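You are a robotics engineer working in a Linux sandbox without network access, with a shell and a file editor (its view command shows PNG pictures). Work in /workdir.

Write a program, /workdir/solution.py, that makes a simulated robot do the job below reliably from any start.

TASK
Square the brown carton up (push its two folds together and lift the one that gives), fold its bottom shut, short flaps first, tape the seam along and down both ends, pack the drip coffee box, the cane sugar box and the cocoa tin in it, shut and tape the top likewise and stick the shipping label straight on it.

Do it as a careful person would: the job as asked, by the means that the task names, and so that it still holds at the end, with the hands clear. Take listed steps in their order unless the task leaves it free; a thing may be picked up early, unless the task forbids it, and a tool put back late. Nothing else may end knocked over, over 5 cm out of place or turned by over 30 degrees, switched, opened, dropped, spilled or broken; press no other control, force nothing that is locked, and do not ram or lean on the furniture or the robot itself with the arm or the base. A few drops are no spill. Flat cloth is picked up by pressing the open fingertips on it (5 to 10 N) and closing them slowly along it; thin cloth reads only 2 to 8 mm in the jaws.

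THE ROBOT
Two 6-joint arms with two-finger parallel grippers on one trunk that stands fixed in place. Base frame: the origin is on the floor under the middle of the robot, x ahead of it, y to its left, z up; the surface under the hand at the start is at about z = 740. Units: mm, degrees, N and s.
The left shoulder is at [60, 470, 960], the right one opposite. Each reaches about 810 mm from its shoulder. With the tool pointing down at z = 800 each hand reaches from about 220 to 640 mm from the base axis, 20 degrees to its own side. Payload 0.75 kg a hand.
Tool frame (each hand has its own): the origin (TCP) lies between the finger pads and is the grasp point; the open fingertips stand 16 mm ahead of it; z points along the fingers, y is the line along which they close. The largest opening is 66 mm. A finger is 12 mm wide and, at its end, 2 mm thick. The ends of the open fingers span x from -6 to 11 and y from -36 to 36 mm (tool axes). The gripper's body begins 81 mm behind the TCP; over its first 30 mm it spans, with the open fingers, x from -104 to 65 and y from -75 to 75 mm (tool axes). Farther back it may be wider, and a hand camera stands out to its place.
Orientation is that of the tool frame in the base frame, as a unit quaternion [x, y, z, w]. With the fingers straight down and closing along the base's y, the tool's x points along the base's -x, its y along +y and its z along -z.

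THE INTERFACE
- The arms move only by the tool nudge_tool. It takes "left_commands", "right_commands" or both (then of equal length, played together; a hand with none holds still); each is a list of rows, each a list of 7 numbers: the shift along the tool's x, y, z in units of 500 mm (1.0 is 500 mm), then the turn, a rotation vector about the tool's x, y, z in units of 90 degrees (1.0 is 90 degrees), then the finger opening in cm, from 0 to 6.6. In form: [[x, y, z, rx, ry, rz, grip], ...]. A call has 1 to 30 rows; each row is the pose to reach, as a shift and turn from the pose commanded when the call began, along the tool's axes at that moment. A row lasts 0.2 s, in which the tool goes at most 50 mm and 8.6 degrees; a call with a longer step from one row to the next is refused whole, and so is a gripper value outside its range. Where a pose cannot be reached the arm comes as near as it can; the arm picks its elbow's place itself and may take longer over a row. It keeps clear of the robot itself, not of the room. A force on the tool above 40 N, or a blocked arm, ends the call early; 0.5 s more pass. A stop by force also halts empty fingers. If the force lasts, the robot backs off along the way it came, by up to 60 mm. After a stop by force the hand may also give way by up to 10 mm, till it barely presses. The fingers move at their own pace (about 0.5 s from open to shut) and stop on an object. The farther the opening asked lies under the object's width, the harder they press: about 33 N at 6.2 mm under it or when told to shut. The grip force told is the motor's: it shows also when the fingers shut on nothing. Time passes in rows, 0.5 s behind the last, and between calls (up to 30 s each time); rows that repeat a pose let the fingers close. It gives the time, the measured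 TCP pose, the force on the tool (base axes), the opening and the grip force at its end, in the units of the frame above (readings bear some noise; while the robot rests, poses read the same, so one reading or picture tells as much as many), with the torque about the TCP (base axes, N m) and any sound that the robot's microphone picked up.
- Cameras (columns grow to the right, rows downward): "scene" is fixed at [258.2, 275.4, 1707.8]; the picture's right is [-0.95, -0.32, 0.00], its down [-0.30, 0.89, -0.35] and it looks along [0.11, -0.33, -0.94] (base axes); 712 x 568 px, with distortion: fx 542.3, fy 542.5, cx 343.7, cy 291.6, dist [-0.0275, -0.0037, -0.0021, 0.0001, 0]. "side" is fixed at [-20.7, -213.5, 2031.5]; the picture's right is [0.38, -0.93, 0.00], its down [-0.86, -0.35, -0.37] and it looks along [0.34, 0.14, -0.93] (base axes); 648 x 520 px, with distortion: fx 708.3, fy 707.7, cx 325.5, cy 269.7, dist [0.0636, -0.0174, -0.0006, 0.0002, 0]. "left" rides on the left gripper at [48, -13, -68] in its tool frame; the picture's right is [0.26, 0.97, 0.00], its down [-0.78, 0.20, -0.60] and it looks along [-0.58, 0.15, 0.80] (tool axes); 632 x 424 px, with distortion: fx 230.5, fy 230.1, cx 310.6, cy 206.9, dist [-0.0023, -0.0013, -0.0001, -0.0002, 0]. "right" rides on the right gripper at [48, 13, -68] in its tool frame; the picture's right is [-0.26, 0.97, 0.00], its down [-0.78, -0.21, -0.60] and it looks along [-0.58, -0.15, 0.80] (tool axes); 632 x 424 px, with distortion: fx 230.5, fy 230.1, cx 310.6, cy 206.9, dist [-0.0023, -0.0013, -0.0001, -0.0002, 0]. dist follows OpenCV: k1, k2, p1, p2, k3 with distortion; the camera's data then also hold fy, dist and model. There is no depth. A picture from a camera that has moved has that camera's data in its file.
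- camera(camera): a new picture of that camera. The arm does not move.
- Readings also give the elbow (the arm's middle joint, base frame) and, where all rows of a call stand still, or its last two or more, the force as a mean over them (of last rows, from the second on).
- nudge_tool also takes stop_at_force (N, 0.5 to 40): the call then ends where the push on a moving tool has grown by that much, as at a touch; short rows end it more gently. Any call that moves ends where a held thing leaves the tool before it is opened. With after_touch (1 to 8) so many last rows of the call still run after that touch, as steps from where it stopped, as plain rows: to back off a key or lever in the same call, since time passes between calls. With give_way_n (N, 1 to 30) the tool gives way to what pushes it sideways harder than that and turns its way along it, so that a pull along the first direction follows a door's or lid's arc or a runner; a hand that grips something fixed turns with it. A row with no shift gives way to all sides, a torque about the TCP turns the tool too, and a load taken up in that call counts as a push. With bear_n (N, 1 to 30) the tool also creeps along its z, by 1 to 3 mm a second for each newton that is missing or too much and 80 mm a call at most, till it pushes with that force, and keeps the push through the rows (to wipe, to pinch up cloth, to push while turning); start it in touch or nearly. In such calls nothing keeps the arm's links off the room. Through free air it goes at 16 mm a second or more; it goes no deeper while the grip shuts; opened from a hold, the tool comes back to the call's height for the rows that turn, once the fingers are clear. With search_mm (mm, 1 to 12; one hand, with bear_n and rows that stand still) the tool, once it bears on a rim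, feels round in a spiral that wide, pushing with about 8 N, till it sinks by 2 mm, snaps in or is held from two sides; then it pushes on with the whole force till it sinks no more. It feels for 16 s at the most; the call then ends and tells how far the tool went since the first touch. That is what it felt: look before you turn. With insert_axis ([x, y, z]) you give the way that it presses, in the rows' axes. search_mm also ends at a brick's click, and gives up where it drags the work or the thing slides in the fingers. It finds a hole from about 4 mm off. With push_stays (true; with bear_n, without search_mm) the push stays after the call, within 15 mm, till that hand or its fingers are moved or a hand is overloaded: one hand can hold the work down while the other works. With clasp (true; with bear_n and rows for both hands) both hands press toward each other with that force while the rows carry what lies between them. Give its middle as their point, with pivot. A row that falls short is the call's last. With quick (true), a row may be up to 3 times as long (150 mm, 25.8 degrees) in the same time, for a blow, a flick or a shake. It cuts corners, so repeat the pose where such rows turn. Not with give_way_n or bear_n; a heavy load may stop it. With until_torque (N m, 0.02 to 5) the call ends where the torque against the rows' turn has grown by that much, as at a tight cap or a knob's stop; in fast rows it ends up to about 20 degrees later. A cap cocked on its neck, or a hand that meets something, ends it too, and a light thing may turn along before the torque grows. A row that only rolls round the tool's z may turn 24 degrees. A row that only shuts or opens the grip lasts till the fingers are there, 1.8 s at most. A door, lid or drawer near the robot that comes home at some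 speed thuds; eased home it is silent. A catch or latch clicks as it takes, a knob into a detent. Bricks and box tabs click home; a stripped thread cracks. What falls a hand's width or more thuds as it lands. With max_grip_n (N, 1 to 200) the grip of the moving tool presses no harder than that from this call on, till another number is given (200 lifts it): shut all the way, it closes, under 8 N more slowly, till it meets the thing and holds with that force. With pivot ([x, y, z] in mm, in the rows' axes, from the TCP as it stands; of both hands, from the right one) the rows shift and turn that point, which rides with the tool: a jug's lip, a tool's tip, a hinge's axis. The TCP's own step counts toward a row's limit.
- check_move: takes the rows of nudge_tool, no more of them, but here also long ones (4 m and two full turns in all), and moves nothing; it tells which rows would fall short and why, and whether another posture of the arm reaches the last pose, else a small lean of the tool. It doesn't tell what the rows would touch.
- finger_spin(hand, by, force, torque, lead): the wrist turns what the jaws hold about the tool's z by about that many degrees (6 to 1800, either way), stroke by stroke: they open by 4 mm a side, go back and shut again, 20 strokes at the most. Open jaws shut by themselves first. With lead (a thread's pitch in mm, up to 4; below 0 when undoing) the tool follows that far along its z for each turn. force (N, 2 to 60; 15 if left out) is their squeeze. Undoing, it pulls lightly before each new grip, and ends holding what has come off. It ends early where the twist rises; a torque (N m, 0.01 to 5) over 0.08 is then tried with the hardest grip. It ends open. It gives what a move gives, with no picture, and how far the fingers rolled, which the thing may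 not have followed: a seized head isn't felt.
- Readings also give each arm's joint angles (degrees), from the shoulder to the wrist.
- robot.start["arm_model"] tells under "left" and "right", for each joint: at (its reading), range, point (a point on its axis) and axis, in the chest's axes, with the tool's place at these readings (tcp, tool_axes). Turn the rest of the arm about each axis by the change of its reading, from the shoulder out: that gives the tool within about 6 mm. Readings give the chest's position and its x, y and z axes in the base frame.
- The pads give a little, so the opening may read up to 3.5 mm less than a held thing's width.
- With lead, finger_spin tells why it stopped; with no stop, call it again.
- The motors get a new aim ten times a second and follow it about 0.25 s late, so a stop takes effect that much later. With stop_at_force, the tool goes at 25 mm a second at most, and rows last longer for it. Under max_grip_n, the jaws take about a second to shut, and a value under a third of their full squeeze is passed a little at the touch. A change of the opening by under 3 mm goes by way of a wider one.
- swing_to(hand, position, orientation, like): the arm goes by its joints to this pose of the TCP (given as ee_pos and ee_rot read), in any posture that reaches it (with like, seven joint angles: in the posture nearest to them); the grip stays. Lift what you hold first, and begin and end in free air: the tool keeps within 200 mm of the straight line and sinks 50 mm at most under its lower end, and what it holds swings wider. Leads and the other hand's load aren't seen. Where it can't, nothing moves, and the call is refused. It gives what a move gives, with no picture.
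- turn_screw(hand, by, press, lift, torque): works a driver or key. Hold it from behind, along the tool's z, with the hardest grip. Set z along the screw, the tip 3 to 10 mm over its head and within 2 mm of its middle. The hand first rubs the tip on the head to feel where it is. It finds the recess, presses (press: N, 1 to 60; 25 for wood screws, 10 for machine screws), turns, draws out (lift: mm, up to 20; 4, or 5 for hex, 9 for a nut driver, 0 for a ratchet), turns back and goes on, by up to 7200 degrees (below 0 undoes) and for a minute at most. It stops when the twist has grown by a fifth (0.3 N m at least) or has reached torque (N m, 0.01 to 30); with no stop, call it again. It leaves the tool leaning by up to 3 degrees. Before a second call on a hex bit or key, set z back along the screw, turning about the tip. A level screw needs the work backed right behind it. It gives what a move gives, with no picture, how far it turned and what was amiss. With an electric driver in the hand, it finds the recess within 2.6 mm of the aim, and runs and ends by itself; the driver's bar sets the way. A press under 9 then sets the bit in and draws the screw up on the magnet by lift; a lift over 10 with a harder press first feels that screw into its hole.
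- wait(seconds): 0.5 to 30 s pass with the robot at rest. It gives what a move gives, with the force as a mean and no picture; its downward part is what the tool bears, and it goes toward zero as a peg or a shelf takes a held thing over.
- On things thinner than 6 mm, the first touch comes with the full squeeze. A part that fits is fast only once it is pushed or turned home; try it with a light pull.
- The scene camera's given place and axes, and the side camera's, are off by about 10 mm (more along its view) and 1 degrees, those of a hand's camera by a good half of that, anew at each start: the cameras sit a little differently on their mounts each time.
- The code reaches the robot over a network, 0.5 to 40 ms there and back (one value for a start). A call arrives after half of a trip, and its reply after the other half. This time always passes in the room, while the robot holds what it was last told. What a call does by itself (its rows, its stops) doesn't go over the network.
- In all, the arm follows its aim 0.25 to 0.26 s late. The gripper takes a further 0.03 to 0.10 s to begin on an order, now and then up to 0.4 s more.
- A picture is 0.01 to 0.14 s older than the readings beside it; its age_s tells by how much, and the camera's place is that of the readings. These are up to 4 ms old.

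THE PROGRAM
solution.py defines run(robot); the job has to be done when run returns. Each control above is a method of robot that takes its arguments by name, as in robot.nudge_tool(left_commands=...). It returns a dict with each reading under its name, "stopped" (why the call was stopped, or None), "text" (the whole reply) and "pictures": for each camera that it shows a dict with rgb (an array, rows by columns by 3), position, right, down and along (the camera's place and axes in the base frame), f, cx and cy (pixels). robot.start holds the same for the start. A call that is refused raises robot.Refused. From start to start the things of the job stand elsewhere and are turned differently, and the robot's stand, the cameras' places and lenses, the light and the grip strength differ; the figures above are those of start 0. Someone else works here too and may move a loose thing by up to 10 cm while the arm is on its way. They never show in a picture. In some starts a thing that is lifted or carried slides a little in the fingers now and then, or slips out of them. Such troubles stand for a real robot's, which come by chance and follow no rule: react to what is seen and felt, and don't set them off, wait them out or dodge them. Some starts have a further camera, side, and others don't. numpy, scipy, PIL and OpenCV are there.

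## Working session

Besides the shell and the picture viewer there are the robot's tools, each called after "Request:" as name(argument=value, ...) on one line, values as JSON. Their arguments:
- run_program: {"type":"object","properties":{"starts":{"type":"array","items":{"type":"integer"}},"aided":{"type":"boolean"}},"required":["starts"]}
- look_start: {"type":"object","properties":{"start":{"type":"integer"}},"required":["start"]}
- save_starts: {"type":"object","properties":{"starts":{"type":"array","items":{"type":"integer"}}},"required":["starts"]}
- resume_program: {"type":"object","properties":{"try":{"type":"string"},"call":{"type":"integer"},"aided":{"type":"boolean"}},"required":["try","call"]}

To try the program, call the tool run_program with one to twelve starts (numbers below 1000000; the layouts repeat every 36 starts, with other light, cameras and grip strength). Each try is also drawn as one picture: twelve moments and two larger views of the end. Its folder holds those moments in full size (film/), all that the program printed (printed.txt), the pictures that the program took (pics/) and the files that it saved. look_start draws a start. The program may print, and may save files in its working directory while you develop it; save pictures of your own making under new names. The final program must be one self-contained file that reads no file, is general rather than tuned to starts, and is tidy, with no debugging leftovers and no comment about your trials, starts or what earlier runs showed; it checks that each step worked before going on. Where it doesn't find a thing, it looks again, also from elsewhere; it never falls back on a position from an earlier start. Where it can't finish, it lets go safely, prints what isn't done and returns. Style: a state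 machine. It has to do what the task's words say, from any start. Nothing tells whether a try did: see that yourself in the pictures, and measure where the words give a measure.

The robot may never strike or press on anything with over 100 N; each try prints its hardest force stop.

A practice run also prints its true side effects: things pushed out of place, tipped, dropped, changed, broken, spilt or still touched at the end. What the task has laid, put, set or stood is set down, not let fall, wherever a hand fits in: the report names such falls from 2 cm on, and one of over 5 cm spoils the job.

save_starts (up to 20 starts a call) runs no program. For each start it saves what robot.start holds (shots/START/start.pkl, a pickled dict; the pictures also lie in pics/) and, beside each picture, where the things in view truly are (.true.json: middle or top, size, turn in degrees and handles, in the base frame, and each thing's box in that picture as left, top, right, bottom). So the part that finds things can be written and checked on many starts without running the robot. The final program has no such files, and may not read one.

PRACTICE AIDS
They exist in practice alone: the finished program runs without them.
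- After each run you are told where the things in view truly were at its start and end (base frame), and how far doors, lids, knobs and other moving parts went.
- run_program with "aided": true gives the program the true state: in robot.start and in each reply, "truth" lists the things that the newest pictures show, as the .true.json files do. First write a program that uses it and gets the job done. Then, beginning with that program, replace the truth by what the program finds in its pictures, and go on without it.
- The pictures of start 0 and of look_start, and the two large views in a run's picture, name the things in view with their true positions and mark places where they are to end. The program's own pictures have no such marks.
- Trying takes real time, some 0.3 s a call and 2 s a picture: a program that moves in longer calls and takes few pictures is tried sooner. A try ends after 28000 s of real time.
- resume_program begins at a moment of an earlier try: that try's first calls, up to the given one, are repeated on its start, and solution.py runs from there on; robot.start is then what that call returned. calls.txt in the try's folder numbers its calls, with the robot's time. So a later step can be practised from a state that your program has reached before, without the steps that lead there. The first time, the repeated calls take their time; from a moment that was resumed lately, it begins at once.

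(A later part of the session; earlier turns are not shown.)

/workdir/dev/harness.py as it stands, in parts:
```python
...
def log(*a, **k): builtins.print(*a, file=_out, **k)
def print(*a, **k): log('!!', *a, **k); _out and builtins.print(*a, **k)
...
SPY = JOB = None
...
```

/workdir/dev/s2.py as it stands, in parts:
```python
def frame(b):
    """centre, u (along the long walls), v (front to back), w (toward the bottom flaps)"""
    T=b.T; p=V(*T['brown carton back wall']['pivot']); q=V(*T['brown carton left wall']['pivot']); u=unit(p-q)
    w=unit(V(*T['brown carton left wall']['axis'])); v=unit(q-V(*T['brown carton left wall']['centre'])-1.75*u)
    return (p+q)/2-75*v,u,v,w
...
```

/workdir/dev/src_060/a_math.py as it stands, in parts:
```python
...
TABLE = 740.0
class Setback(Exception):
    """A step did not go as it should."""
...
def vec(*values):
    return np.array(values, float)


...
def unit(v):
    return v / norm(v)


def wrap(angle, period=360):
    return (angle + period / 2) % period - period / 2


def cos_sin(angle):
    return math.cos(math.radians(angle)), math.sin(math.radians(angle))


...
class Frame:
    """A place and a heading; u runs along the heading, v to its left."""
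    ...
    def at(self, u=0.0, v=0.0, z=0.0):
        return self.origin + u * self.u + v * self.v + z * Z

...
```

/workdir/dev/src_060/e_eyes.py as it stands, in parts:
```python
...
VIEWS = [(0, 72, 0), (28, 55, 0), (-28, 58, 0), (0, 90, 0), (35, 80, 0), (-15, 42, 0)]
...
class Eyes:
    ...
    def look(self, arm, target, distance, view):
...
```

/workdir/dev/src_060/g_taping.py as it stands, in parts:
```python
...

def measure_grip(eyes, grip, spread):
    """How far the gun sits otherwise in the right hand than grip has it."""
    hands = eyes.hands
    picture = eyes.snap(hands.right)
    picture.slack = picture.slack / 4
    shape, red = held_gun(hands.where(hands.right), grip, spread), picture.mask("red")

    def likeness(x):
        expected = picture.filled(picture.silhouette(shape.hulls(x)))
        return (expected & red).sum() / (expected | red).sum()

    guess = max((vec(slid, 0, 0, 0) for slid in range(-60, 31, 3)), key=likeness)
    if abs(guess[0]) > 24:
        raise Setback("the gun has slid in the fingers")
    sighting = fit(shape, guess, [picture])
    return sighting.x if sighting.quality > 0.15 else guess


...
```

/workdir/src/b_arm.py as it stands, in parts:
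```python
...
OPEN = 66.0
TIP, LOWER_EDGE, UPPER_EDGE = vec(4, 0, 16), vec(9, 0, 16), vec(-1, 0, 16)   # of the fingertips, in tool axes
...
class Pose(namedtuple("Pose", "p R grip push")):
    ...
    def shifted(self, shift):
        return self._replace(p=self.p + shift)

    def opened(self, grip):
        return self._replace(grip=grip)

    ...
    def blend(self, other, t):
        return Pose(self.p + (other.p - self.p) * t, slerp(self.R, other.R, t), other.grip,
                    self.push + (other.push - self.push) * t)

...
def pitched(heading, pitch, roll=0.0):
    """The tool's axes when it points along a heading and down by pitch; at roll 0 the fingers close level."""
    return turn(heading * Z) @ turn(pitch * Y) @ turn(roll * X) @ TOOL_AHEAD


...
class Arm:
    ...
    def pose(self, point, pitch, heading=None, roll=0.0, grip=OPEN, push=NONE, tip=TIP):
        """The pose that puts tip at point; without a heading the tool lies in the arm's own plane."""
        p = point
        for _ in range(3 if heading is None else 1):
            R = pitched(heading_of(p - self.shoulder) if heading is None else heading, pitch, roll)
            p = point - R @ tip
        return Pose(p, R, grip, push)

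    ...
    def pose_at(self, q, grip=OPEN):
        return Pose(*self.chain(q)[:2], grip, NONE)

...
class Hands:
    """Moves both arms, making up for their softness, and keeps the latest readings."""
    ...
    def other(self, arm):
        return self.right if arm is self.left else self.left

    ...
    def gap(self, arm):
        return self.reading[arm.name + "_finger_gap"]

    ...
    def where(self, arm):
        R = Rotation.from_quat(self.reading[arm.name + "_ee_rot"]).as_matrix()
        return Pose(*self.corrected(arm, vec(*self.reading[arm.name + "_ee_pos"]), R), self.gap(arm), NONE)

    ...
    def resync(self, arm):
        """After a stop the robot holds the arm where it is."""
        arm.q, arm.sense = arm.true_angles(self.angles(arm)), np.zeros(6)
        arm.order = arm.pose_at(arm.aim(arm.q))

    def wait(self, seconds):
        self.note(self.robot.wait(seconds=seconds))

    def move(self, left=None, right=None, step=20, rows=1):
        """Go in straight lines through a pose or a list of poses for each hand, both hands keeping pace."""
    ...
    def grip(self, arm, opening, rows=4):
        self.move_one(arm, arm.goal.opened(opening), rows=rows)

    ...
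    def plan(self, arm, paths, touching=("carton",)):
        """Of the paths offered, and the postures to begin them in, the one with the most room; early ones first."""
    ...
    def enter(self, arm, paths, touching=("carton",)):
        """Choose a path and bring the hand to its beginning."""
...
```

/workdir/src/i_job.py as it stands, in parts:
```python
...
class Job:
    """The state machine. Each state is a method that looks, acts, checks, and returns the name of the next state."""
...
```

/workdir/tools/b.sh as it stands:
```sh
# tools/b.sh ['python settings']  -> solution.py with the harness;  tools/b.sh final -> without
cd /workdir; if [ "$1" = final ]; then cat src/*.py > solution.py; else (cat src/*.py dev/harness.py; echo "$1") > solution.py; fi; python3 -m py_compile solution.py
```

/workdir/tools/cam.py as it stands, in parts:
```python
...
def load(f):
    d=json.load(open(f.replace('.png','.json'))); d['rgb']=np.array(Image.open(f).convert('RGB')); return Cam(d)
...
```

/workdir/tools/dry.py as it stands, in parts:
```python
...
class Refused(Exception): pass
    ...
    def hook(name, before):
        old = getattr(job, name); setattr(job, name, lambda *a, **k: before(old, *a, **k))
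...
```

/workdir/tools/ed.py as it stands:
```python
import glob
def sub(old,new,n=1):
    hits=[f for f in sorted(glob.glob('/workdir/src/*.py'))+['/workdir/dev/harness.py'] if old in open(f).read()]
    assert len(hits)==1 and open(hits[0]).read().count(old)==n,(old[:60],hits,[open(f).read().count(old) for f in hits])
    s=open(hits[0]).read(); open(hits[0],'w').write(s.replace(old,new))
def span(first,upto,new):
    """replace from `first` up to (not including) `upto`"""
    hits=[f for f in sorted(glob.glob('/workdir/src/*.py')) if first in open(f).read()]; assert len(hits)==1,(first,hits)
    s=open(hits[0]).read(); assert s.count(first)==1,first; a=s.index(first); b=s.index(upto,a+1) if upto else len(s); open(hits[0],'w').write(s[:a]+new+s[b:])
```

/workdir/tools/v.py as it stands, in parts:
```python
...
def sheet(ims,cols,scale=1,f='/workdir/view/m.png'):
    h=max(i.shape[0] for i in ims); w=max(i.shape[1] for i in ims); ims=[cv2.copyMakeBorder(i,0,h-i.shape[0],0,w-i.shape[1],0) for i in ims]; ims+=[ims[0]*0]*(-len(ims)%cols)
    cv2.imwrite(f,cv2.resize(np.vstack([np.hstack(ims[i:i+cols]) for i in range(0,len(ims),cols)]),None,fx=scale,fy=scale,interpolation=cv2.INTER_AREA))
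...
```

```bash
cd /workdir && grep -v "^   m" runs/062_start7/out.txt | cut -c1-250 | tail -8; ls runs/062_start7/pics/*.png; python3 - <<'EOF'
exec(open('tools/v.py').read())
fs=sorted(glob.glob('runs/062_start7/pics/*.png'))[-6:]
sheet([cv2.imread(f)[:424,:632] for f in fs[:4]],2)
EOF
```

```text
  SOUND 533  thud
535 True {'name': 'red tape gun', 'centre': [236.0, -471.0, 1301.0], 'size': [307.0, 125.0, 58.0], 'yaw': -178.0, 'tilt': 46, 'foot_top_z': [1169.0, 1432.0], 'handles': [[300.0, -451.0, 1369.0]]}
538 True {'name': 'red tape gun', 'centre': [236.0, -471.0, 1301.0], 'size': [307.0, 125.0, 58.0], 'yaw': -178.0, 'tilt': 46, 'foot_top_z': [1169.0, 1432.0], 'handles': [[300.0, -451.0, 1369.0]]}
542 True {'name': 'red tape gun', 'centre': [236.0, -471.0, 1301.0], 'size': [307.0, 125.0, 58.0], 'yaw': -178.0, 'tilt': 46, 'foot_top_z': [1169.0, 1432.0], 'handles': [[300.0, -451.0, 1369.0]]}
545 True {'name': 'red tape gun', 'centre': [236.0, -471.0, 1301.0], 'size': [307.0, 125.0, 58.0], 'yaw': -178.0, 'tilt': 46, 'foot_top_z': [1169.0, 1432.0], 'handles': [[300.0, -451.0, 1369.0]]}
548 True {'name': 'red tape gun', 'centre': [236.0, -471.0, 1301.0], 'size': [307.0, 125.0, 58.0], 'yaw': -178.0, 'tilt': 46, 'foot_top_z': [1169.0, 1432.0], 'handles': [[300.0, -451.0, 1369.0]]}
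!! Not done: taping the top, the label
# 550 end t=853 real=1296
runs/062_start7/pics/590_right.png
runs/062_start7/pics/593_right.png
runs/062_start7/pics/597_right.png
runs/062_start7/pics/600_right.png
runs/062_start7/pics/603_right.png
runs/062_start7/pics/604_scene.png
```

View /workdir/view/m.png

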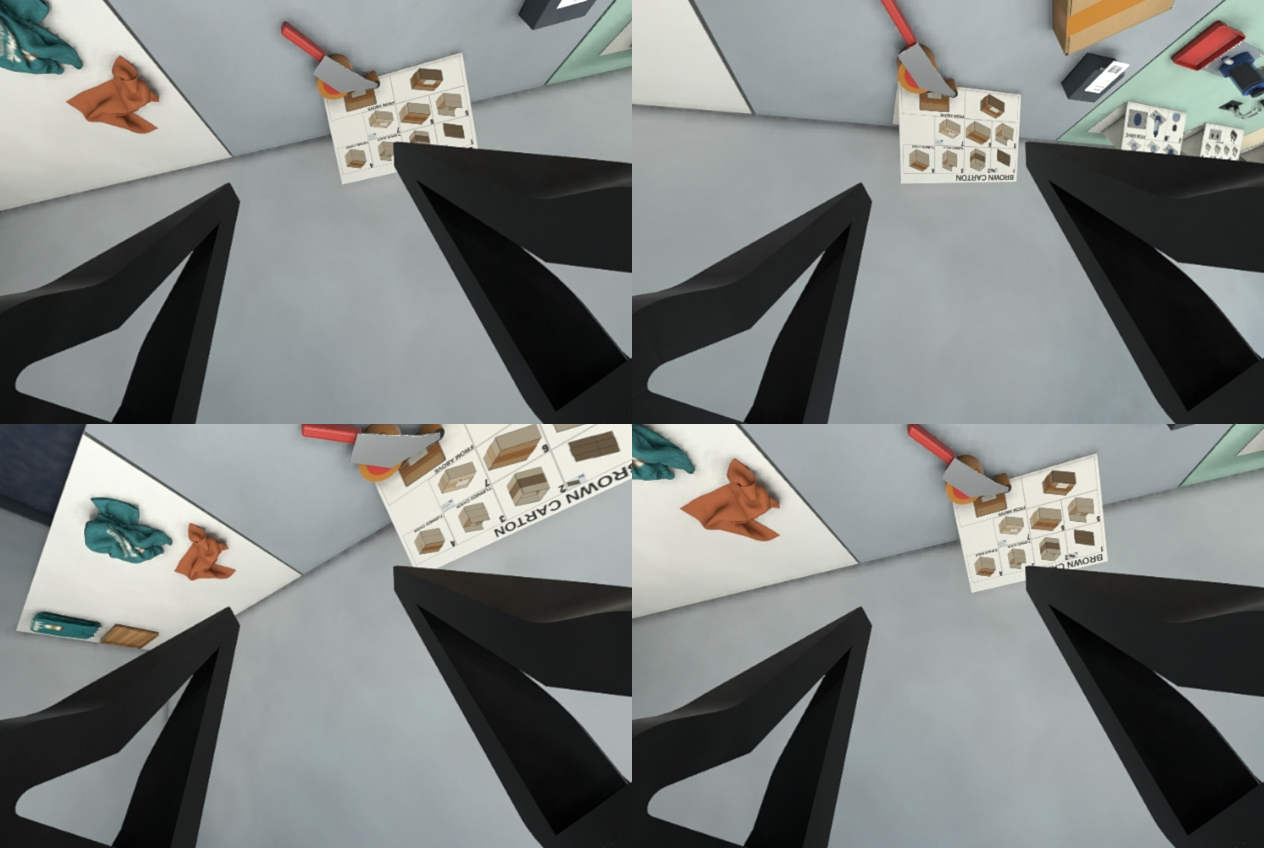

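```bash
cd /workdir && python3 - <<'EOF'
exec(open('/workdir/tools/ed.py').read())
sub('''def measure_grip(eyes, grip, spread):''','''def rehang_gun(hands, handle, home, turn_over):
    """Lift the gun by its handle's end till it hangs from the fingers, and lay it down at home, on the same side or
    on the other. Both frames are the handle's."""
    def path(roll, pitch, rounds):
        def hand(frame, angle, heading, pitch, lift=0, grip=0):
            co, si = cos_sin(angle)
            return arm.pose(frame.at(233 - 275 * co, 0, TABLE + 5 + 275 * si + lift), pitch, heading, roll, grip)

        first = handle.heading + 180 * turn_over
        last = first + wrap(home.heading - first) + 360 * rounds
        up, over = hand(handle, 50, first, pitch, 110), hand(home, 80, last, 90, 50)
        return [hand(handle, 0, first, pitch, 130, OPEN), hand(handle, 0, first, pitch, 0, 50), up,
                *(up.blend(over, t)._replace(R=pitched(first + t * (last - first), pitch + t * (90 - pitch), roll))
                  for t in np.linspace(0.2, 1, 5)),
                hand(home, 80, last, 50, 50), *(hand(home, angle, last, 70 - angle / 4) for angle in range(75, -1, -15)),
                hand(home, 0, last, 70, 0, 50), hand(home, 0, last, 70, 130, 50)]

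    arm = hands.right
    arm.tip = TIP
    poses = hands.enter(arm, [path(roll, pitch, rounds) for pitch in (90, 65, 115) for rounds in (0, 1, -1)
                              for roll in (0, 180)], ("gun",))
    hands.move(right=poses[1], step=12)
    hands.grip(arm, 0, 5)
    if not 16 < hands.gap(arm) < 32:
        hands.grip(arm, OPEN)
        raise Setback("the gun's handle is not in the fingers")
    hands.move(right=poses[2:-2], step=15)
    hands.grip(arm, 50)
    hands.move(right=poses[-1])


def measure_grip(eyes, grip, spread):''')
EOF
cat > dev/e_flip.py <<'EOF'
def gun_truth():
    g = SPY.T['red tape gun']; c, h = vec(*g['centre']), vec(*g['handles'][0]); log('gun', SPY.n, g['centre'], g['yaw'], g['tilt'], g['handles'])
    return Frame(*h[:2], g['yaw']), g['tilt']
@hook(Hands, 'play')
def _(old, s, todo):
    r = old(s, todo[:8]); gun_truth(); return r + todo[8:]
def shots(s):
    h, e = s.hands, s.eyes
    e.look(h.right, vec(*SPY.T['red tape gun']['centre'][:2], 770), 300, VIEWS[0])
    for v in VIEWS[1:4]: e.look(h.right, vec(*SPY.T['red tape gun']['centre'][:2], 770), 300, v)
def flip(s):
    home, _ = gun_truth(); home = Frame(430, -560, 15)
    for k in range(2):
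        f, tilt = gun_truth(); rehang_gun(s.hands, f, home, True); shots(s)
    return None
Job.flip = flip
EOF
grep "^# " runs/060_start13/out.txt | head -4; tools/b.sh "$(cat dev/e_flip.py)
RESUME=('060_start13',56); STATE='flip'"
```

```text
# 0 calibrate t=0 real=0
# 43 survey t=51 real=93
# 52 clear_table t=59 real=109
# 65 clear_table t=86 real=163
```

```bash
cd /workdir && tools/b.sh "$(cat dev/e_flip.py)
RESUME=('060_start13',52); STATE='flip'"
```

```text
(no output)
```

Request:
resume_program(try="060_start13", call=52, aided=true)

```text
start 13: the program ran to its end; ended at 63 s after 2 calls; force stops 0; side effects: none; picture: runs/063_start13/film.png
truly, at the start (base frame, mm): brown carton middle [333.0, -170.0, 742.0], turned -78.0 degrees; drip coffee box middle [555.0, 0.0, 761.0], turned -6.0 degrees; brown carton inside top [289.0, -179.0, 818.0], turned -78.0 degrees; cane sugar box middle [426.0, 87.0, 755.0], turned -82.0 degrees; cocoa tin middle [295.0, 224.0, 760.0], turned -106.0 degrees; shipping label middle [587.0, 174.0, 815.0], turned -84.0 degrees; brown carton left wall middle [327.0, -140.0, 748.0], turned to 2.0 degrees (shut 90.0, open 0.0); label feeder middle [620.0, 177.0, 777.0], turned -84.0 degrees; brown carton left bottom flap middle [244.0, -158.0, 748.0], turned to 0.0 degrees (shut 90.0, open 0.0); brown carton left top flap middle [410.0, -123.0, 748.0], turned to 0.0 degrees (shut 90.0, open 0.0); brown carton front bottom flap middle [246.0, -188.0, 742.0], turned to 0.0 degrees (shut 90.0, open 0.0); brown carton front top flap middle [420.0, -151.0, 742.0], turned to 0.0 degrees (shut 90.0, open 0.0); brown carton back wall middle [364.0, -316.0, 751.0], turned to 178.0 degrees (shut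 90.0, open 0.0); brown carton back bottom flap middle [277.0, -335.0, 751.0], turned to 0.0 degrees (shut 90.0, open 0.0); brown carton back top flap middle [451.0, -298.0, 751.0], turned to 0.0 degrees (shut 90.0, open 0.0); scrap tray middle [423.0, 505.0, 754.0], turned -90.0 degrees
truly, at the end (base frame, mm): brown carton middle [333.0, -170.0, 742.0], turned -78.0 degrees; drip coffee box middle [555.0, 0.0, 761.0], turned -6.0 degrees; brown carton inside top [289.0, -179.0, 818.0], turned -78.0 degrees; cane sugar box middle [426.0, 87.0, 755.0], turned -82.0 degrees; cocoa tin middle [295.0, 224.0, 760.0], turned -106.0 degrees; shipping label middle [587.0, 174.0, 815.0], turned -84.0 degrees
truly, parts that move: brown carton left wall turns from 90 (shut) to 0 (open) degrees: 2 at the start, 2 to 2 on the way, 2 at the end; brown carton left bottom flap turns from 90 (shut) to 0 (open) degrees: 0 at the start, 0 to 0 on the way, 0 at the end; brown carton left top flap turns from 90 (shut) to 0 (open) degrees: 0 at the start, 0 to 0 on the way, 0 at the end; brown carton front bottom flap turns from 90 (shut) to 0 (open) degrees: 0 at the start, 0 to 0 on the way, 0 at the end; brown carton front top flap turns from 90 (shut) to 0 (open) degrees: 0 at the start, 0 to 0 on the way, 0 at the end; brown carton back wall turns from 90 (shut) to 0 (open) degrees: 178 at the start, 178 to 178 on the way, 178 at the end; brown carton back bottom flap turns from 90 (shut) to 0 (open) degrees: 0 at the start, 0 to 0 on the way, 0 at the end; brown carton back top flap turns from 90 (shut) to 0 (open) degrees: 0 at the start, 0 to 0 on the way, 0 at the end
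flip: the right arm has no room for this
flip: the right arm has no room for this
flip: the right arm has no room for this
flip: the right arm has no room for this
flip: the right arm has no room for this
flip: the right arm has no room for this
Not done: squaring the carton, shutting the bottom, taping the bottom, packing the drip coffee box, packing the cane sugar box, packing the cocoa tin, shutting the top, taping the top, the label
```

```bash
cd /workdir && cut -c1-130 runs/063_start13/out.txt | head -70
```

```text
# 52 flip t=59 real=66
gun 52 [547.0, -537.0, 769.0] 3.0 0 [[454.0, -559.0, 769.0]]
gun 52 [547.0, -537.0, 769.0] 3.0 0 [[454.0, -559.0, 769.0]]
  enter 52 right room -128 option [1] [-14  10 111   0  59 -17]
!! flip: the right arm has no room for this
# 54 flip t=63 real=71
gun 54 [547.0, -537.0, 769.0] 3.0 0 [[454.0, -559.0, 769.0]]
gun 54 [547.0, -537.0, 769.0] 3.0 0 [[454.0, -559.0, 769.0]]
  enter 54 right room -128 option [1] [-14  10 111   0  59 -17]
!! flip: the right arm has no room for this
# 54 flip t=63 real=72
gun 54 [547.0, -537.0, 769.0] 3.0 0 [[454.0, -559.0, 769.0]]
gun 54 [547.0, -537.0, 769.0] 3.0 0 [[454.0, -559.0, 769.0]]
  enter 54 right room -128 option [1] [-14  10 111   0  59 -17]
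!! flip: the right arm has no room for this
# 54 flip t=63 real=73
gun 54 [547.0, -537.0, 769.0] 3.0 0 [[454.0, -559.0, 769.0]]
gun 54 [547.0, -537.0, 769.0] 3.0 0 [[454.0, -559.0, 769.0]]
  enter 54 right room -128 option [1] [-14  10 111   0  59 -17]
!! flip: the right arm has no room for this
# 54 flip t=63 real=74
gun 54 [547.0, -537.0, 769.0] 3.0 0 [[454.0, -559.0, 769.0]]
gun 54 [547.0, -537.0, 769.0] 3.0 0 [[454.0, -559.0, 769.0]]
  enter 54 right room -128 option [1] [-14  10 111   0  59 -17]
!! flip: the right arm has no room for this
# 54 flip t=63 real=74
gun 54 [547.0, -537.0, 769.0] 3.0 0 [[454.0, -559.0, 769.0]]
gun 54 [547.0, -537.0, 769.0] 3.0 0 [[454.0, -559.0, 769.0]]
  enter 54 right room -128 option [1] [-14  10 111   0  59 -17]
!! flip: the right arm has no room for this
!! Not done: squaring the carton, shutting the bottom, taping the bottom, packing the drip coffee box, packing the cane sugar box,
# 54 end t=63 real=75
```

```bash
cd /workdir && python3 - <<'EOF'
exec(open('/workdir/tools/ed.py').read())
span("    def path(roll, pitch, rounds):\n        def hand(frame, angle","    arm = hands.right\n    arm.tip = TIP\n    poses = hands.enter(arm, [path(roll",
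'''    def path(roll, pitch, rounds):
        def hand(point, heading, pitch, grip=0):
            return arm.pose(point + (TABLE + 5) * Z, pitch, heading, roll, grip)

        first = handle.heading + 180 * turn_over
        last = first + wrap(home.heading - first) + 360 * rounds
        taken, over = handle.at(-42), home.at(30, 0, 310)
        hanging = [hand(taken + 310 * Z + t * (over - taken - 310 * Z), first + t * (last - first), 90 + (pitch - 90) * (1 - t))
                   for t in np.linspace(0, 1, 7)]
        lowering = [hand(home.at(u, 0, z), last, pitch) for u, z, pitch in (
            (30, 310, 50), (10, 260, 50), (-40, 235, 55), (-70, 195, 60), (-60, 100, 65), (-42, 0, 70))]
        return [hand(taken + 130 * Z, first, pitch, OPEN), hand(taken, first, pitch, 50), *hanging, *lowering,
                lowering[-1].opened(50).shifted(130 * Z)]

''')
sub("    hands.move(right=poses[2:-2], step=15)\n    hands.grip(arm, 50)","    hands.move(right=poses[2:-1], step=15)\n    hands.grip(arm, 50)")
EOF
cat > /tmp/a.py <<'EOF'
exec(open('tools/v.py').read())
class R: start = pickle.load(open('/workdir/shots/13/start.pkl', 'rb'))
H=Hands(R)
class Stop(Exception): pass
def enter(arm,paths,t):
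    p=H.plan(arm,paths,t); res.append(f'{p.room:4.0f}/{[k for k,x in enumerate(paths) if x is p.path][0] if p.path else -1:2d}'); raise Stop
H.enter=enter
for home in (Frame(430,-560,15),):
  for x,y in ((454,-559),(643,-432),(598,-703),(350,-400),(680,-600)):
    res=[]
    for h in range(0,360,45):
        try: rehang_gun(H,Frame(x,y,h),home,True)
        except Stop: pass
    print(x,y,*res)
EOF
python3 /tmp/a.py
```

```text
454 -559   14/ 1   14/ 0   14/ 0   14/ 0   14/ 0   14/ 0   14/ 1   14/ 1
643 -432   14/13   14/17 -152/ 6 -116/ 7  -99/ 7 -111/ 7 -145/ 7   10/12
598 -703   14/13 -116/16 -131/ 7 -104/ 7 -105/ 7 -132/ 7 -112/12   14/13
350 -400   14/ 1   14/ 0   14/ 0   14/ 0   14/ 0   14/ 0   14/ 1   14/ 1
680 -600   10/13 -133/16 -inf/-1 -151/ 7 -144/ 7 -inf/-1 -inf/-1    2/12
```

```bash
cd /workdir && python3 - <<'EOF'
exec(open('/workdir/tools/ed.py').read())
span("        taken, over = handle.at(-42), home.at(30, 0, 310)","    arm = hands.right\n    arm.tip = TIP\n    poses = hands.enter(arm, [path(roll",
'''        taken, over = handle.at(-42), home.at(30, 0, 310)
        return [hand(taken + 70 * Z, first, pitch, OPEN), hand(taken, first, pitch, 50), hand(taken + 80 * Z, first, pitch),
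                *(hand(over, heading, 90) for heading in np.linspace(first, last, 4)),
                *(hand(home.at(u, 0, z), last, pitch) for u, z, pitch in (
                    (30, 310, 50), (10, 260, 50), (-40, 235, 55), (-70, 195, 60), (-60, 100, 65), (-42, 0, 70))),
                hand(home.at(-42, 0, 130), last, 70, 50)]

''')
sub("for pitch in (90, 65, 115) for rounds in (0, 1, -1)\n                              for roll in (0, 180)]", "for pitch in (90, 70, 110, 50, 130)\n                              for rounds in (0, 1, -1) for roll in (0, 180)]")
EOF
python3 /tmp/a.py; tools/b.sh "$(cat dev/e_flip.py)
RESUME=('060_start13',52); STATE='flip'; SETBACKS=0"
```

```text
454 -559   14/ 1   14/ 0   14/ 0   14/ 0   14/ 0   14/ 0   14/ 1   14/ 1
643 -432   14/ 1   13/ 0    4/ 0   12/18   14/18   14/18    2/ 1   12/ 0
598 -703   13/ 1    8/ 0    5/ 6   14/18   14/18    5/ 7   11/13   14/ 0
350 -400   14/ 1   14/ 0   14/ 0   14/ 0   14/ 0   14/ 0   14/ 1   14/ 1
680 -600   14/13    5/12 -inf/-1    6/18    9/18  -13/19 -inf/-1   14/12
```

Request:
resume_program(try="060_start13", call=52, aided=true)

```text
start 13: the program crashed; ended at 84 s after 12 calls; force stops 0; side effects: none; picture: runs/064_start13/film.png
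truly, at the start (base frame, mm): brown carton middle [333.0, -170.0, 742.0], turned -78.0 degrees; drip coffee box middle [555.0, 0.0, 761.0], turned -6.0 degrees; brown carton inside top [289.0, -179.0, 818.0], turned -78.0 degrees; cane sugar box middle [426.0, 87.0, 755.0], turned -82.0 degrees; cocoa tin middle [295.0, 224.0, 760.0], turned -106.0 degrees; shipping label middle [587.0, 174.0, 815.0], turned -84.0 degrees; brown carton left wall middle [327.0, -140.0, 748.0], turned to 2.0 degrees (shut 90.0, open 0.0); label feeder middle [620.0, 177.0, 777.0], turned -84.0 degrees; brown carton left bottom flap middle [244.0, -158.0, 748.0], turned to 0.0 degrees (shut 90.0, open 0.0); brown carton left top flap middle [410.0, -123.0, 748.0], turned to 0.0 degrees (shut 90.0, open 0.0); brown carton front bottom flap middle [246.0, -188.0, 742.0], turned to 0.0 degrees (shut 90.0, open 0.0); brown carton front top flap middle [420.0, -151.0, 742.0], turned to 0.0 degrees (shut 90.0, open 0.0); brown carton back wall middle [364.0, -316.0, 751.0], turned to 178.0 degrees (shut 90.0, open 0.0); brown carton back bottom flap middle [277.0, -335.0, 751.0], turned to 0.0 degrees (shut 90.0, open 0.0); brown carton back top flap middle [451.0, -298.0, 751.0], turned to 0.0 degrees (shut 90.0, open 0.0); scrap tray middle [423.0, 505.0, 754.0], turned -90.0 degrees
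truly, at the end (base frame, mm): brown carton middle [333.0, -170.0, 742.0], turned -78.0 degrees; drip coffee box middle [555.0, 0.0, 761.0], turned -6.0 degrees; brown carton inside top [289.0, -179.0, 818.0], turned -78.0 degrees; cane sugar box middle [426.0, 87.0, 755.0], turned -82.0 degrees; cocoa tin middle [295.0, 224.0, 760.0], turned -106.0 degrees; shipping label middle [587.0, 174.0, 815.0], turned -84.0 degrees; red tape gun middle [433.0, -527.0, 767.0], turned 10.0 degrees; brown carton right bottom flap middle [287.0, -363.0, 744.0], turned to -0.0 degrees (shut 90.0, open 0.0); brown carton right wall middle [370.0, -346.0, 744.0], turned to 2.0 degrees (shut 90.0, open 0.0); brown carton back bottom flap middle [277.0, -335.0, 751.0], turned to 0.0 degrees (shut 90.0, open 0.0); brown carton back wall middle [364.0, -316.0, 751.0], turned to 178.0 degrees (shut 90.0, open 0.0); brown carton right top flap middle [453.0, -328.0, 744.0], turned to -0.0 degrees (shut 90.0, open 0.0); brown carton back top flap middle [451.0, -298.0, 751.0], turned to 0.0 degrees (shut 90.0, open 0.0); scrap tray middle [423.0, 505.0, 754.0], turned -90.0 degrees; label feeder middle [620.0, 177.0, 777.0], turned -84.0 degrees; brown carton front bottom flap middle [246.0, -188.0, 742.0], turned to 0.0 degrees (shut 90.0, open 0.0)
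truly, parts that move: brown carton left wall turns from 90 (shut) to 0 (open) degrees: 2 at the start, 2 to 2 on the way, 2 at the end; brown carton left bottom flap turns from 90 (shut) to 0 (open) degrees: 0 at the start, 0 to 0 on the way, 0 at the end; brown carton left top flap turns from 90 (shut) to 0 (open) degrees: 0 at the start, 0 to 0 on the way, 0 at the end; brown carton front bottom flap turns from 90 (shut) to 0 (open) degrees: 0 at the start, 0 to 0 on the way, 0 at the end; brown carton front top flap turns from 90 (shut) to 0 (open) degrees: 0 at the start, 0 to 0 on the way, 0 at the end; brown carton back wall turns from 90 (shut) to 0 (open) degrees: 178 at the start, 178 to 178 on the way, 178 at the end; brown carton back bottom flap turns from 90 (shut) to 0 (open) degrees: 0 at the start, 0 to 0 on the way, 0 at the end; brown carton back top flap turns from 90 (shut) to 0 (open) degrees: 0 at the start, 0 to 0 on the way, 0 at the end
Traceback (most recent call last):
  File "solution.py", line 2414, in run
    try: job.run()
         ~~~~~~~^^
  File "solution.py", line 1799, in run
    self.advance()
    ~~~~~~~~~~~~^^
  File "solution.py", line 2298, in new
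    def new(*a, **k): return f(old, *a, **k)
                             ~^^^^^^^^^^^^^^
  File "solution.py", line 2386, in _
    old(s)
    ~~~^^^
  File "solution.py", line 1806, in advance
    self.state = getattr(self, self.state)()
                 ~~~~~~~~~~~~~~~~~~~~~~~~~^^
  File "solution.py", line 2430, in flip
    f, tilt = gun_truth(); rehang_gun(s.hands, f, home, True); shots(s)
                           ~~~~~~~~~~^^^^^^^^^^^^^^^^^^^^^^^^
  File "solution.py", line 1268, in rehang_gun
    hands.move(right=poses[2:-1], step=15)
    ~~~~~~~~~~^^^^^^^^^^^^^^^^^^^^^^^^^^^^
  File "solution.py", line 2298, in new
    def new(*a, **k): return f(old, *a, **k)
                             ~^^^^^^^^^^^^^^
  File "solution.py", line 2303, in _
    try: old(s, left, right, **k)
         ~~~^^^^^^^^^^^^^^^^^^^^^
  File "solution.py", line 381, in move
    todo = self.play(todo)
  File "solution.py", line 2298, in new
    def new(*a, **k): return f(old, *a, **k)
                             ~^^^^^^^^^^^^^^
  File "solution.py", line 2422, in _
    r = old(s, todo[:8]); gun_truth(); return r + todo[8:]
  File "solution.py", line 409, in play
    arm.name + "_commands": [arm.order.row_to(states[arm].order) for _, states in rows] for arm in start}))
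                                              ~~~~~~^^^^^
KeyError: <<run_path>.Arm object at 0x7fbef5ac2f90>
```

```bash
cd /workdir && cut -c1-130 runs/064_start13/out.txt | head -70
```

```text
# 52 flip t=59 real=0
gun 52 [547.0, -537.0, 769.0] 3.0 0 [[454.0, -559.0, 769.0]]
gun 52 [547.0, -537.0, 769.0] 3.0 0 [[454.0, -559.0, 769.0]]
  enter 52 right room 14 option [1] [-14  17 115   0  48 -17]
gun 54 [547.0, -537.0, 769.0] 3.0 0 [[454.0, -559.0, 769.0]]
   m54 r [ 411 -561  746] e[-1  0  1] F[1 0 2] g50 
gun 55 [547.0, -536.0, 769.0] 2.0 0 [[454.0, -556.0, 769.0]]
   m55 r [ 409 -561  744] e[-3  0 -1] F[-2  0  2] g22 
gun 56 [547.0, -531.0, 821.0] 3.0 25 [[463.0, -552.0, 860.0]]
gun 57 [531.0, -528.0, 875.0] 3.0 57 [[482.0, -547.0, 954.0]]
gun 58 [468.0, -531.0, 928.0] -172.0 96 [[479.0, -547.0, 1022.0]]
gun 59 [477.0, -546.0, 928.0] 149.0 96 [[474.0, -563.0, 1021.0]]
gun 60 [476.0, -559.0, 928.0] 108.0 96 [[461.0, -569.0, 1021.0]]
gun 61 [466.0, -564.0, 930.0] 60.0 95 [[449.0, -560.0, 1024.0]]
gun 62 [474.0, -562.0, 927.0] 20.0 104 [[446.0, -554.0, 1017.0]]
gun 63 [453.0, -554.0, 883.0] 33.0 112 [[417.0, -558.0, 971.0]]
  STOP 64 in row 8 (right hand): the held thing left the tool; the commanded pose is now the measured 
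gun 64 [433.0, -527.0, 767.0] 10.0 176 [[339.0, -526.0, 761.0]]
   m64 r [ 364 -577  929] e[0 1 2] F[ 2  0 -2] g0 
Traceback (most recent call last):
  File "solution.py", line 2414, in run
    try: job.run()
         ~~~~~~~^^
  File "solution.py", line 1799, in run
    self.advance()
    ~~~~~~~~~~~~^^
  File "solution.py", line 2298, in new
    def new(*a, **k): return f(old, *a, **k)
                             ~^^^^^^^^^^^^^^
  File "solution.py", line 2386, in _
    old(s)
    ~~~^^^
  File "solution.py", line 1806, in advance
    self.state = getattr(self, self.state)()
                 ~~~~~~~~~~~~~~~~~~~~~~~~~^^
  File "solution.py", line 2430, in flip
    f, tilt = gun_truth(); rehang_gun(s.hands, f, home, True); shots(s)
                           ~~~~~~~~~~^^^^^^^^^^^^^^^^^^^^^^^^
  File "solution.py", line 1268, in rehang_gun
    hands.move(right=poses[2:-1], step=15)
    ~~~~~~~~~~^^^^^^^^^^^^^^^^^^^^^^^^^^^^
  File "solution.py", line 2298, in new
    def new(*a, **k): return f(old, *a, **k)
                             ~^^^^^^^^^^^^^^
  File "solution.py", line 2303, in _
    try: old(s, left, right, **k)
         ~~~^^^^^^^^^^^^^^^^^^^^^
  File "solution.py", line 381, in move
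    todo = self.play(todo)
  File "solution.py", line 2298, in new
    def new(*a, **k): return f(old, *a, **k)
                             ~^^^^^^^^^^^^^^
  File "solution.py", line 2422, in _
    r = old(s, todo[:8]); gun_truth(); return r + todo[8:]
  File "solution.py", line 409, in play
    arm.name + "_commands": [arm.order.row_to(states[arm].order) for _, states in rows] for arm in start}))
                                              ~~~~~~^^^^^
KeyError: <<run_path>.Arm object at 0x7fbef5ac2f90>

# 64 end t=84 real=35
```

```bash
cd /workdir && cat > dev/e_flip.py <<'EOF'
def gun_truth(say=True):
    g = SPY.T['red tape gun']; c, h = vec(*g['centre']), vec(*g['handles'][0]); p = JOB.hands.where(JOB.hands.right)
    log('gun', SPY.n, g['yaw'], g['tilt'], h, 'in hand', p.R.T @ (h - p.p), p.R.T @ unit(c - h) * 10, p.grip, JOB.hands.reading['right_gripper_force'])
    return Frame(*h[:2], g['yaw']), g['tilt']
@hook(Hands, 'play')
def _(old, s, todo):
    r = old(s, todo[:5]); gun_truth(); return [{s.right: g[s.right]} for g in r] + todo[5:]
def shots(s):
    h, e = s.hands, s.eyes
    for v in VIEWS[:4]: e.look(h.right, vec(*SPY.T['red tape gun']['centre'][:2], 770), 300, v)
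def flip(s):
    s.hands.wait(.5)
    for a in s.hands.arms: s.hands.resync(a); a.goal = a.pose_at(a.q)
    home = Frame(430, -560, 15); shots(s)
    f, tilt = gun_truth(); rehang_gun(s.hands, f, home, True); shots(s)
    return None
Job.flip = flip
EOF
cp runs/064_start13/state_52.pkl runs/064_start13/state_64.pkl; tools/b.sh "$(cat dev/e_flip.py)
RESUME=('064_start13',64); STATE='flip'; SETBACKS=0"
```

```text
(no output)
```

Request:
resume_program(try="064_start13", call=64, aided=true)

```text
start 13: the program ran to its end; ended at 166 s after 61 calls; force stops 0; side effects: none; picture: runs/065_start13/film.png
truly, at the start (base frame, mm): brown carton middle [333.0, -170.0, 742.0], turned -78.0 degrees; drip coffee box middle [555.0, 0.0, 761.0], turned -6.0 degrees; brown carton inside top [289.0, -179.0, 818.0], turned -78.0 degrees; cane sugar box middle [426.0, 87.0, 755.0], turned -82.0 degrees; cocoa tin middle [295.0, 224.0, 760.0], turned -106.0 degrees; shipping label middle [587.0, 174.0, 815.0], turned -84.0 degrees; brown carton left wall middle [327.0, -140.0, 748.0], turned to 2.0 degrees (shut 90.0, open 0.0); label feeder middle [620.0, 177.0, 777.0], turned -84.0 degrees; brown carton left bottom flap middle [244.0, -158.0, 748.0], turned to 0.0 degrees (shut 90.0, open 0.0); brown carton left top flap middle [410.0, -123.0, 748.0], turned to 0.0 degrees (shut 90.0, open 0.0); brown carton front bottom flap middle [246.0, -188.0, 742.0], turned to 0.0 degrees (shut 90.0, open 0.0); brown carton front top flap middle [420.0, -151.0, 742.0], turned to 0.0 degrees (shut 90.0, open 0.0); brown carton back wall middle [364.0, -316.0, 751.0], turned to 178.0 degrees (shut 90.0, open 0.0); brown carton back bottom flap middle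 [277.0, -335.0, 751.0], turned to 0.0 degrees (shut 90.0, open 0.0); brown carton back top flap middle [451.0, -298.0, 751.0], turned to 0.0 degrees (shut 90.0, open 0.0); scrap tray middle [423.0, 505.0, 754.0], turned -90.0 degrees
truly, at the end (base frame, mm): brown carton middle [333.0, -170.0, 742.0], turned -78.0 degrees; drip coffee box middle [555.0, 0.0, 761.0], turned -6.0 degrees; brown carton inside top [289.0, -179.0, 818.0], turned -78.0 degrees; cane sugar box middle [426.0, 87.0, 755.0], turned -82.0 degrees; cocoa tin middle [295.0, 224.0, 760.0], turned -106.0 degrees; shipping label middle [587.0, 174.0, 815.0], turned -84.0 degrees
truly, parts that move: brown carton left wall turns from 90 (shut) to 0 (open) degrees: 2 at the start, 2 to 2 on the way, 2 at the end; brown carton left bottom flap turns from 90 (shut) to 0 (open) degrees: 0 at the start, 0 to 0 on the way, 0 at the end; brown carton left top flap turns from 90 (shut) to 0 (open) degrees: 0 at the start, 0 to 0 on the way, 0 at the end; brown carton front bottom flap turns from 90 (shut) to 0 (open) degrees: 0 at the start, 0 to 0 on the way, 0 at the end; brown carton front top flap turns from 90 (shut) to 0 (open) degrees: 0 at the start, 0 to 0 on the way, 0 at the end; brown carton back wall turns from 90 (shut) to 0 (open) degrees: 178 at the start, 178 to 178 on the way, 178 at the end; brown carton back bottom flap turns from 90 (shut) to 0 (open) degrees: 0 at the start, 0 to 0 on the way, 0 at the end; brown carton back top flap turns from 90 (shut) to 0 (open) degrees: 0 at the start, 0 to 0 on the way, 0 at the end
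Not done: squaring the carton, shutting the bottom, taping the bottom, packing the drip coffee box, packing the cane sugar box, packing the cocoa tin, shutting the top, taping the top, the label
```

```bash
cd /workdir && cut -c1-130 runs/065_start13/out.txt | head -50
```

```text
# 64 flip t=84 real=29
gun 81 22.0 176 [ 320. -543.  761.] in hand [ 55.9 -39.2 228.8] [-9.3  3.5 -0.7] 0.0 15.8
  enter 81 right room 14 option [6] [-12   8 132 -13  57 155]
gun 84 22.0 176 [ 320. -543.  761.] in hand [43.2 -0.8 -0.8] [ 9.   1.8 -3.9] 50.7 0.1
gun 85 22.0 176 [ 320. -543.  761.] in hand [ 39.5  -1.3 -12.5] [ 9.   1.8 -4. ] 50.7 0.1
   m85 r [ 281 -560  746] e[-1 -2  1] F[-1  0  1] g51 
gun 86 23.0 176 [ 320. -544.  761.] in hand [ 38.8  -1.7 -12.2] [ 9.   1.7 -3.9] 22.0 21.2
   m86 r [ 281 -561  746] e[ 0 -3  1] F[ 0 -1  2] g22 
gun 87 23.0 168 [ 324. -543.  815.] in hand [45.  -1.5 -2.5] [ 9.8  1.7 -1.4] 22.0 21.1
gun 88 23.0 155 [ 356. -540.  865.] in hand [47.4 -1.4  9.4] [9.7 1.6 1.6] 21.9 20.9
gun 89 23.0 140 [ 398. -538.  915.] in hand [46.  -1.3 24. ] [8.6 1.6 4.8] 22.0 20.9
gun 90 24.0 121 [ 434. -539.  960.] in hand [38.2 -1.7 38.3] [6.  1.7 7.8] 21.9 20.8
gun 91 27.0 97 [ 465. -542. 1006.] in hand [20.9 -1.7 50.5] [1.4 1.8 9.7] 21.6 20.7
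gun 92 49.0 98 [ 471. -538. 1018.] in hand [20.9  0.  51.3] [1.3 1.9 9.7] 21.7 21.0
gun 93 80.0 98 [ 465. -537. 1018.] in hand [20.8  2.9 50.9] [1.4 1.8 9.7] 21.7 21.3
gun 94 108.0 98 [ 460. -538. 1017.] in hand [18.2  4.8 51.2] [1.4 1.7 9.8] 21.7 21.1
gun 95 135.0 98 [ 454. -540. 1017.] in hand [16.   4.7 51.8] [1.3 1.8 9.7] 21.7 20.8
gun 96 162.0 99 [ 451. -544. 1017.] in hand [13.6  4.6 51.3] [1.4 1.7 9.8] 21.7 21.4
gun 97 -171.0 98 [ 452. -549. 1017.] in hand [11.7  2.6 51.4] [1.4 1.8 9.8] 21.7 20.8
gun 98 16.0 77 [ 463. -550. 1010.] in hand [12.   2.  53.9] [1.4 1.9 9.7] 21.7 20.6
gun 99 16.0 73 [ 455. -551.  984.] in hand [22.3  2.6 51. ] [3.8 1.8 9.1] 21.7 20.4
gun 100 12.0 57 [ 421. -563.  956.] in hand [10.3  1.3 55.2] [0.7 1.7 9.8] 22.1 20.5
gun 101 13.0 39 [ 391. -571.  913.] in hand [-7.8  1.8 54.7] [-3.5  1.6  9.2] 22.1 21.3
gun 102 16.0 21 [ 403. -563.  853.] in hand [-21.7   2.5  49. ] [-6.6  1.9  7.3] 21.9 21.3
gun 103 16.0 6 [ 418. -560.  794.] in hand [-32.    3.2  40. ] [-8.6  1.9  4.7] 21.9 21.2
gun 104 16.0 6 [ 435. -558.  763.] in hand [-38.7   4.7  23.9] [-9.5  2.   2.5] 21.9 20.9
   m104 r [ 395 -574  755] e[ 6 -3 10] F[-8  1 21] g22 
gun 105 17.0 0 [ 433. -560.  769.] in hand [-37.    2.6  17.6] [-9.1  2.   3.6] 49.9 0.0
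   m105 r [ 396 -573  755] e[ 7 -2 10] F[ 1 -1  1] g50 
gun 106 17.0 0 [ 433. -560.  769.] in hand [-14.7  -1.3  96. ] [-9.2  2.1  3.3] 49.9 0.0
gun 107 17.0 0 [ 433. -560.  769.] in hand [ -2.5  -1.3 130.2] [-9.2  2.   3.3] 49.9 0.1
   m107 r [ 390 -570  874] e[ 0  1 -1] F[-1 -1 -2] g50 
gun 109 17.0 0 [ 433. -560.  769.] in hand [ 46.7 -56.2 198.3] [-8.   5.4  2.6] 65.7 0.0
   m109 r [ 423 -502  955] e[0 0 1] F[ 0 -1 -2] g66 
!! Not done: squaring the carton, shutting the bottom, taping the bottom, packing the drip coffee box, packing the cane sugar box,
# 125 end t=166 real=137
```

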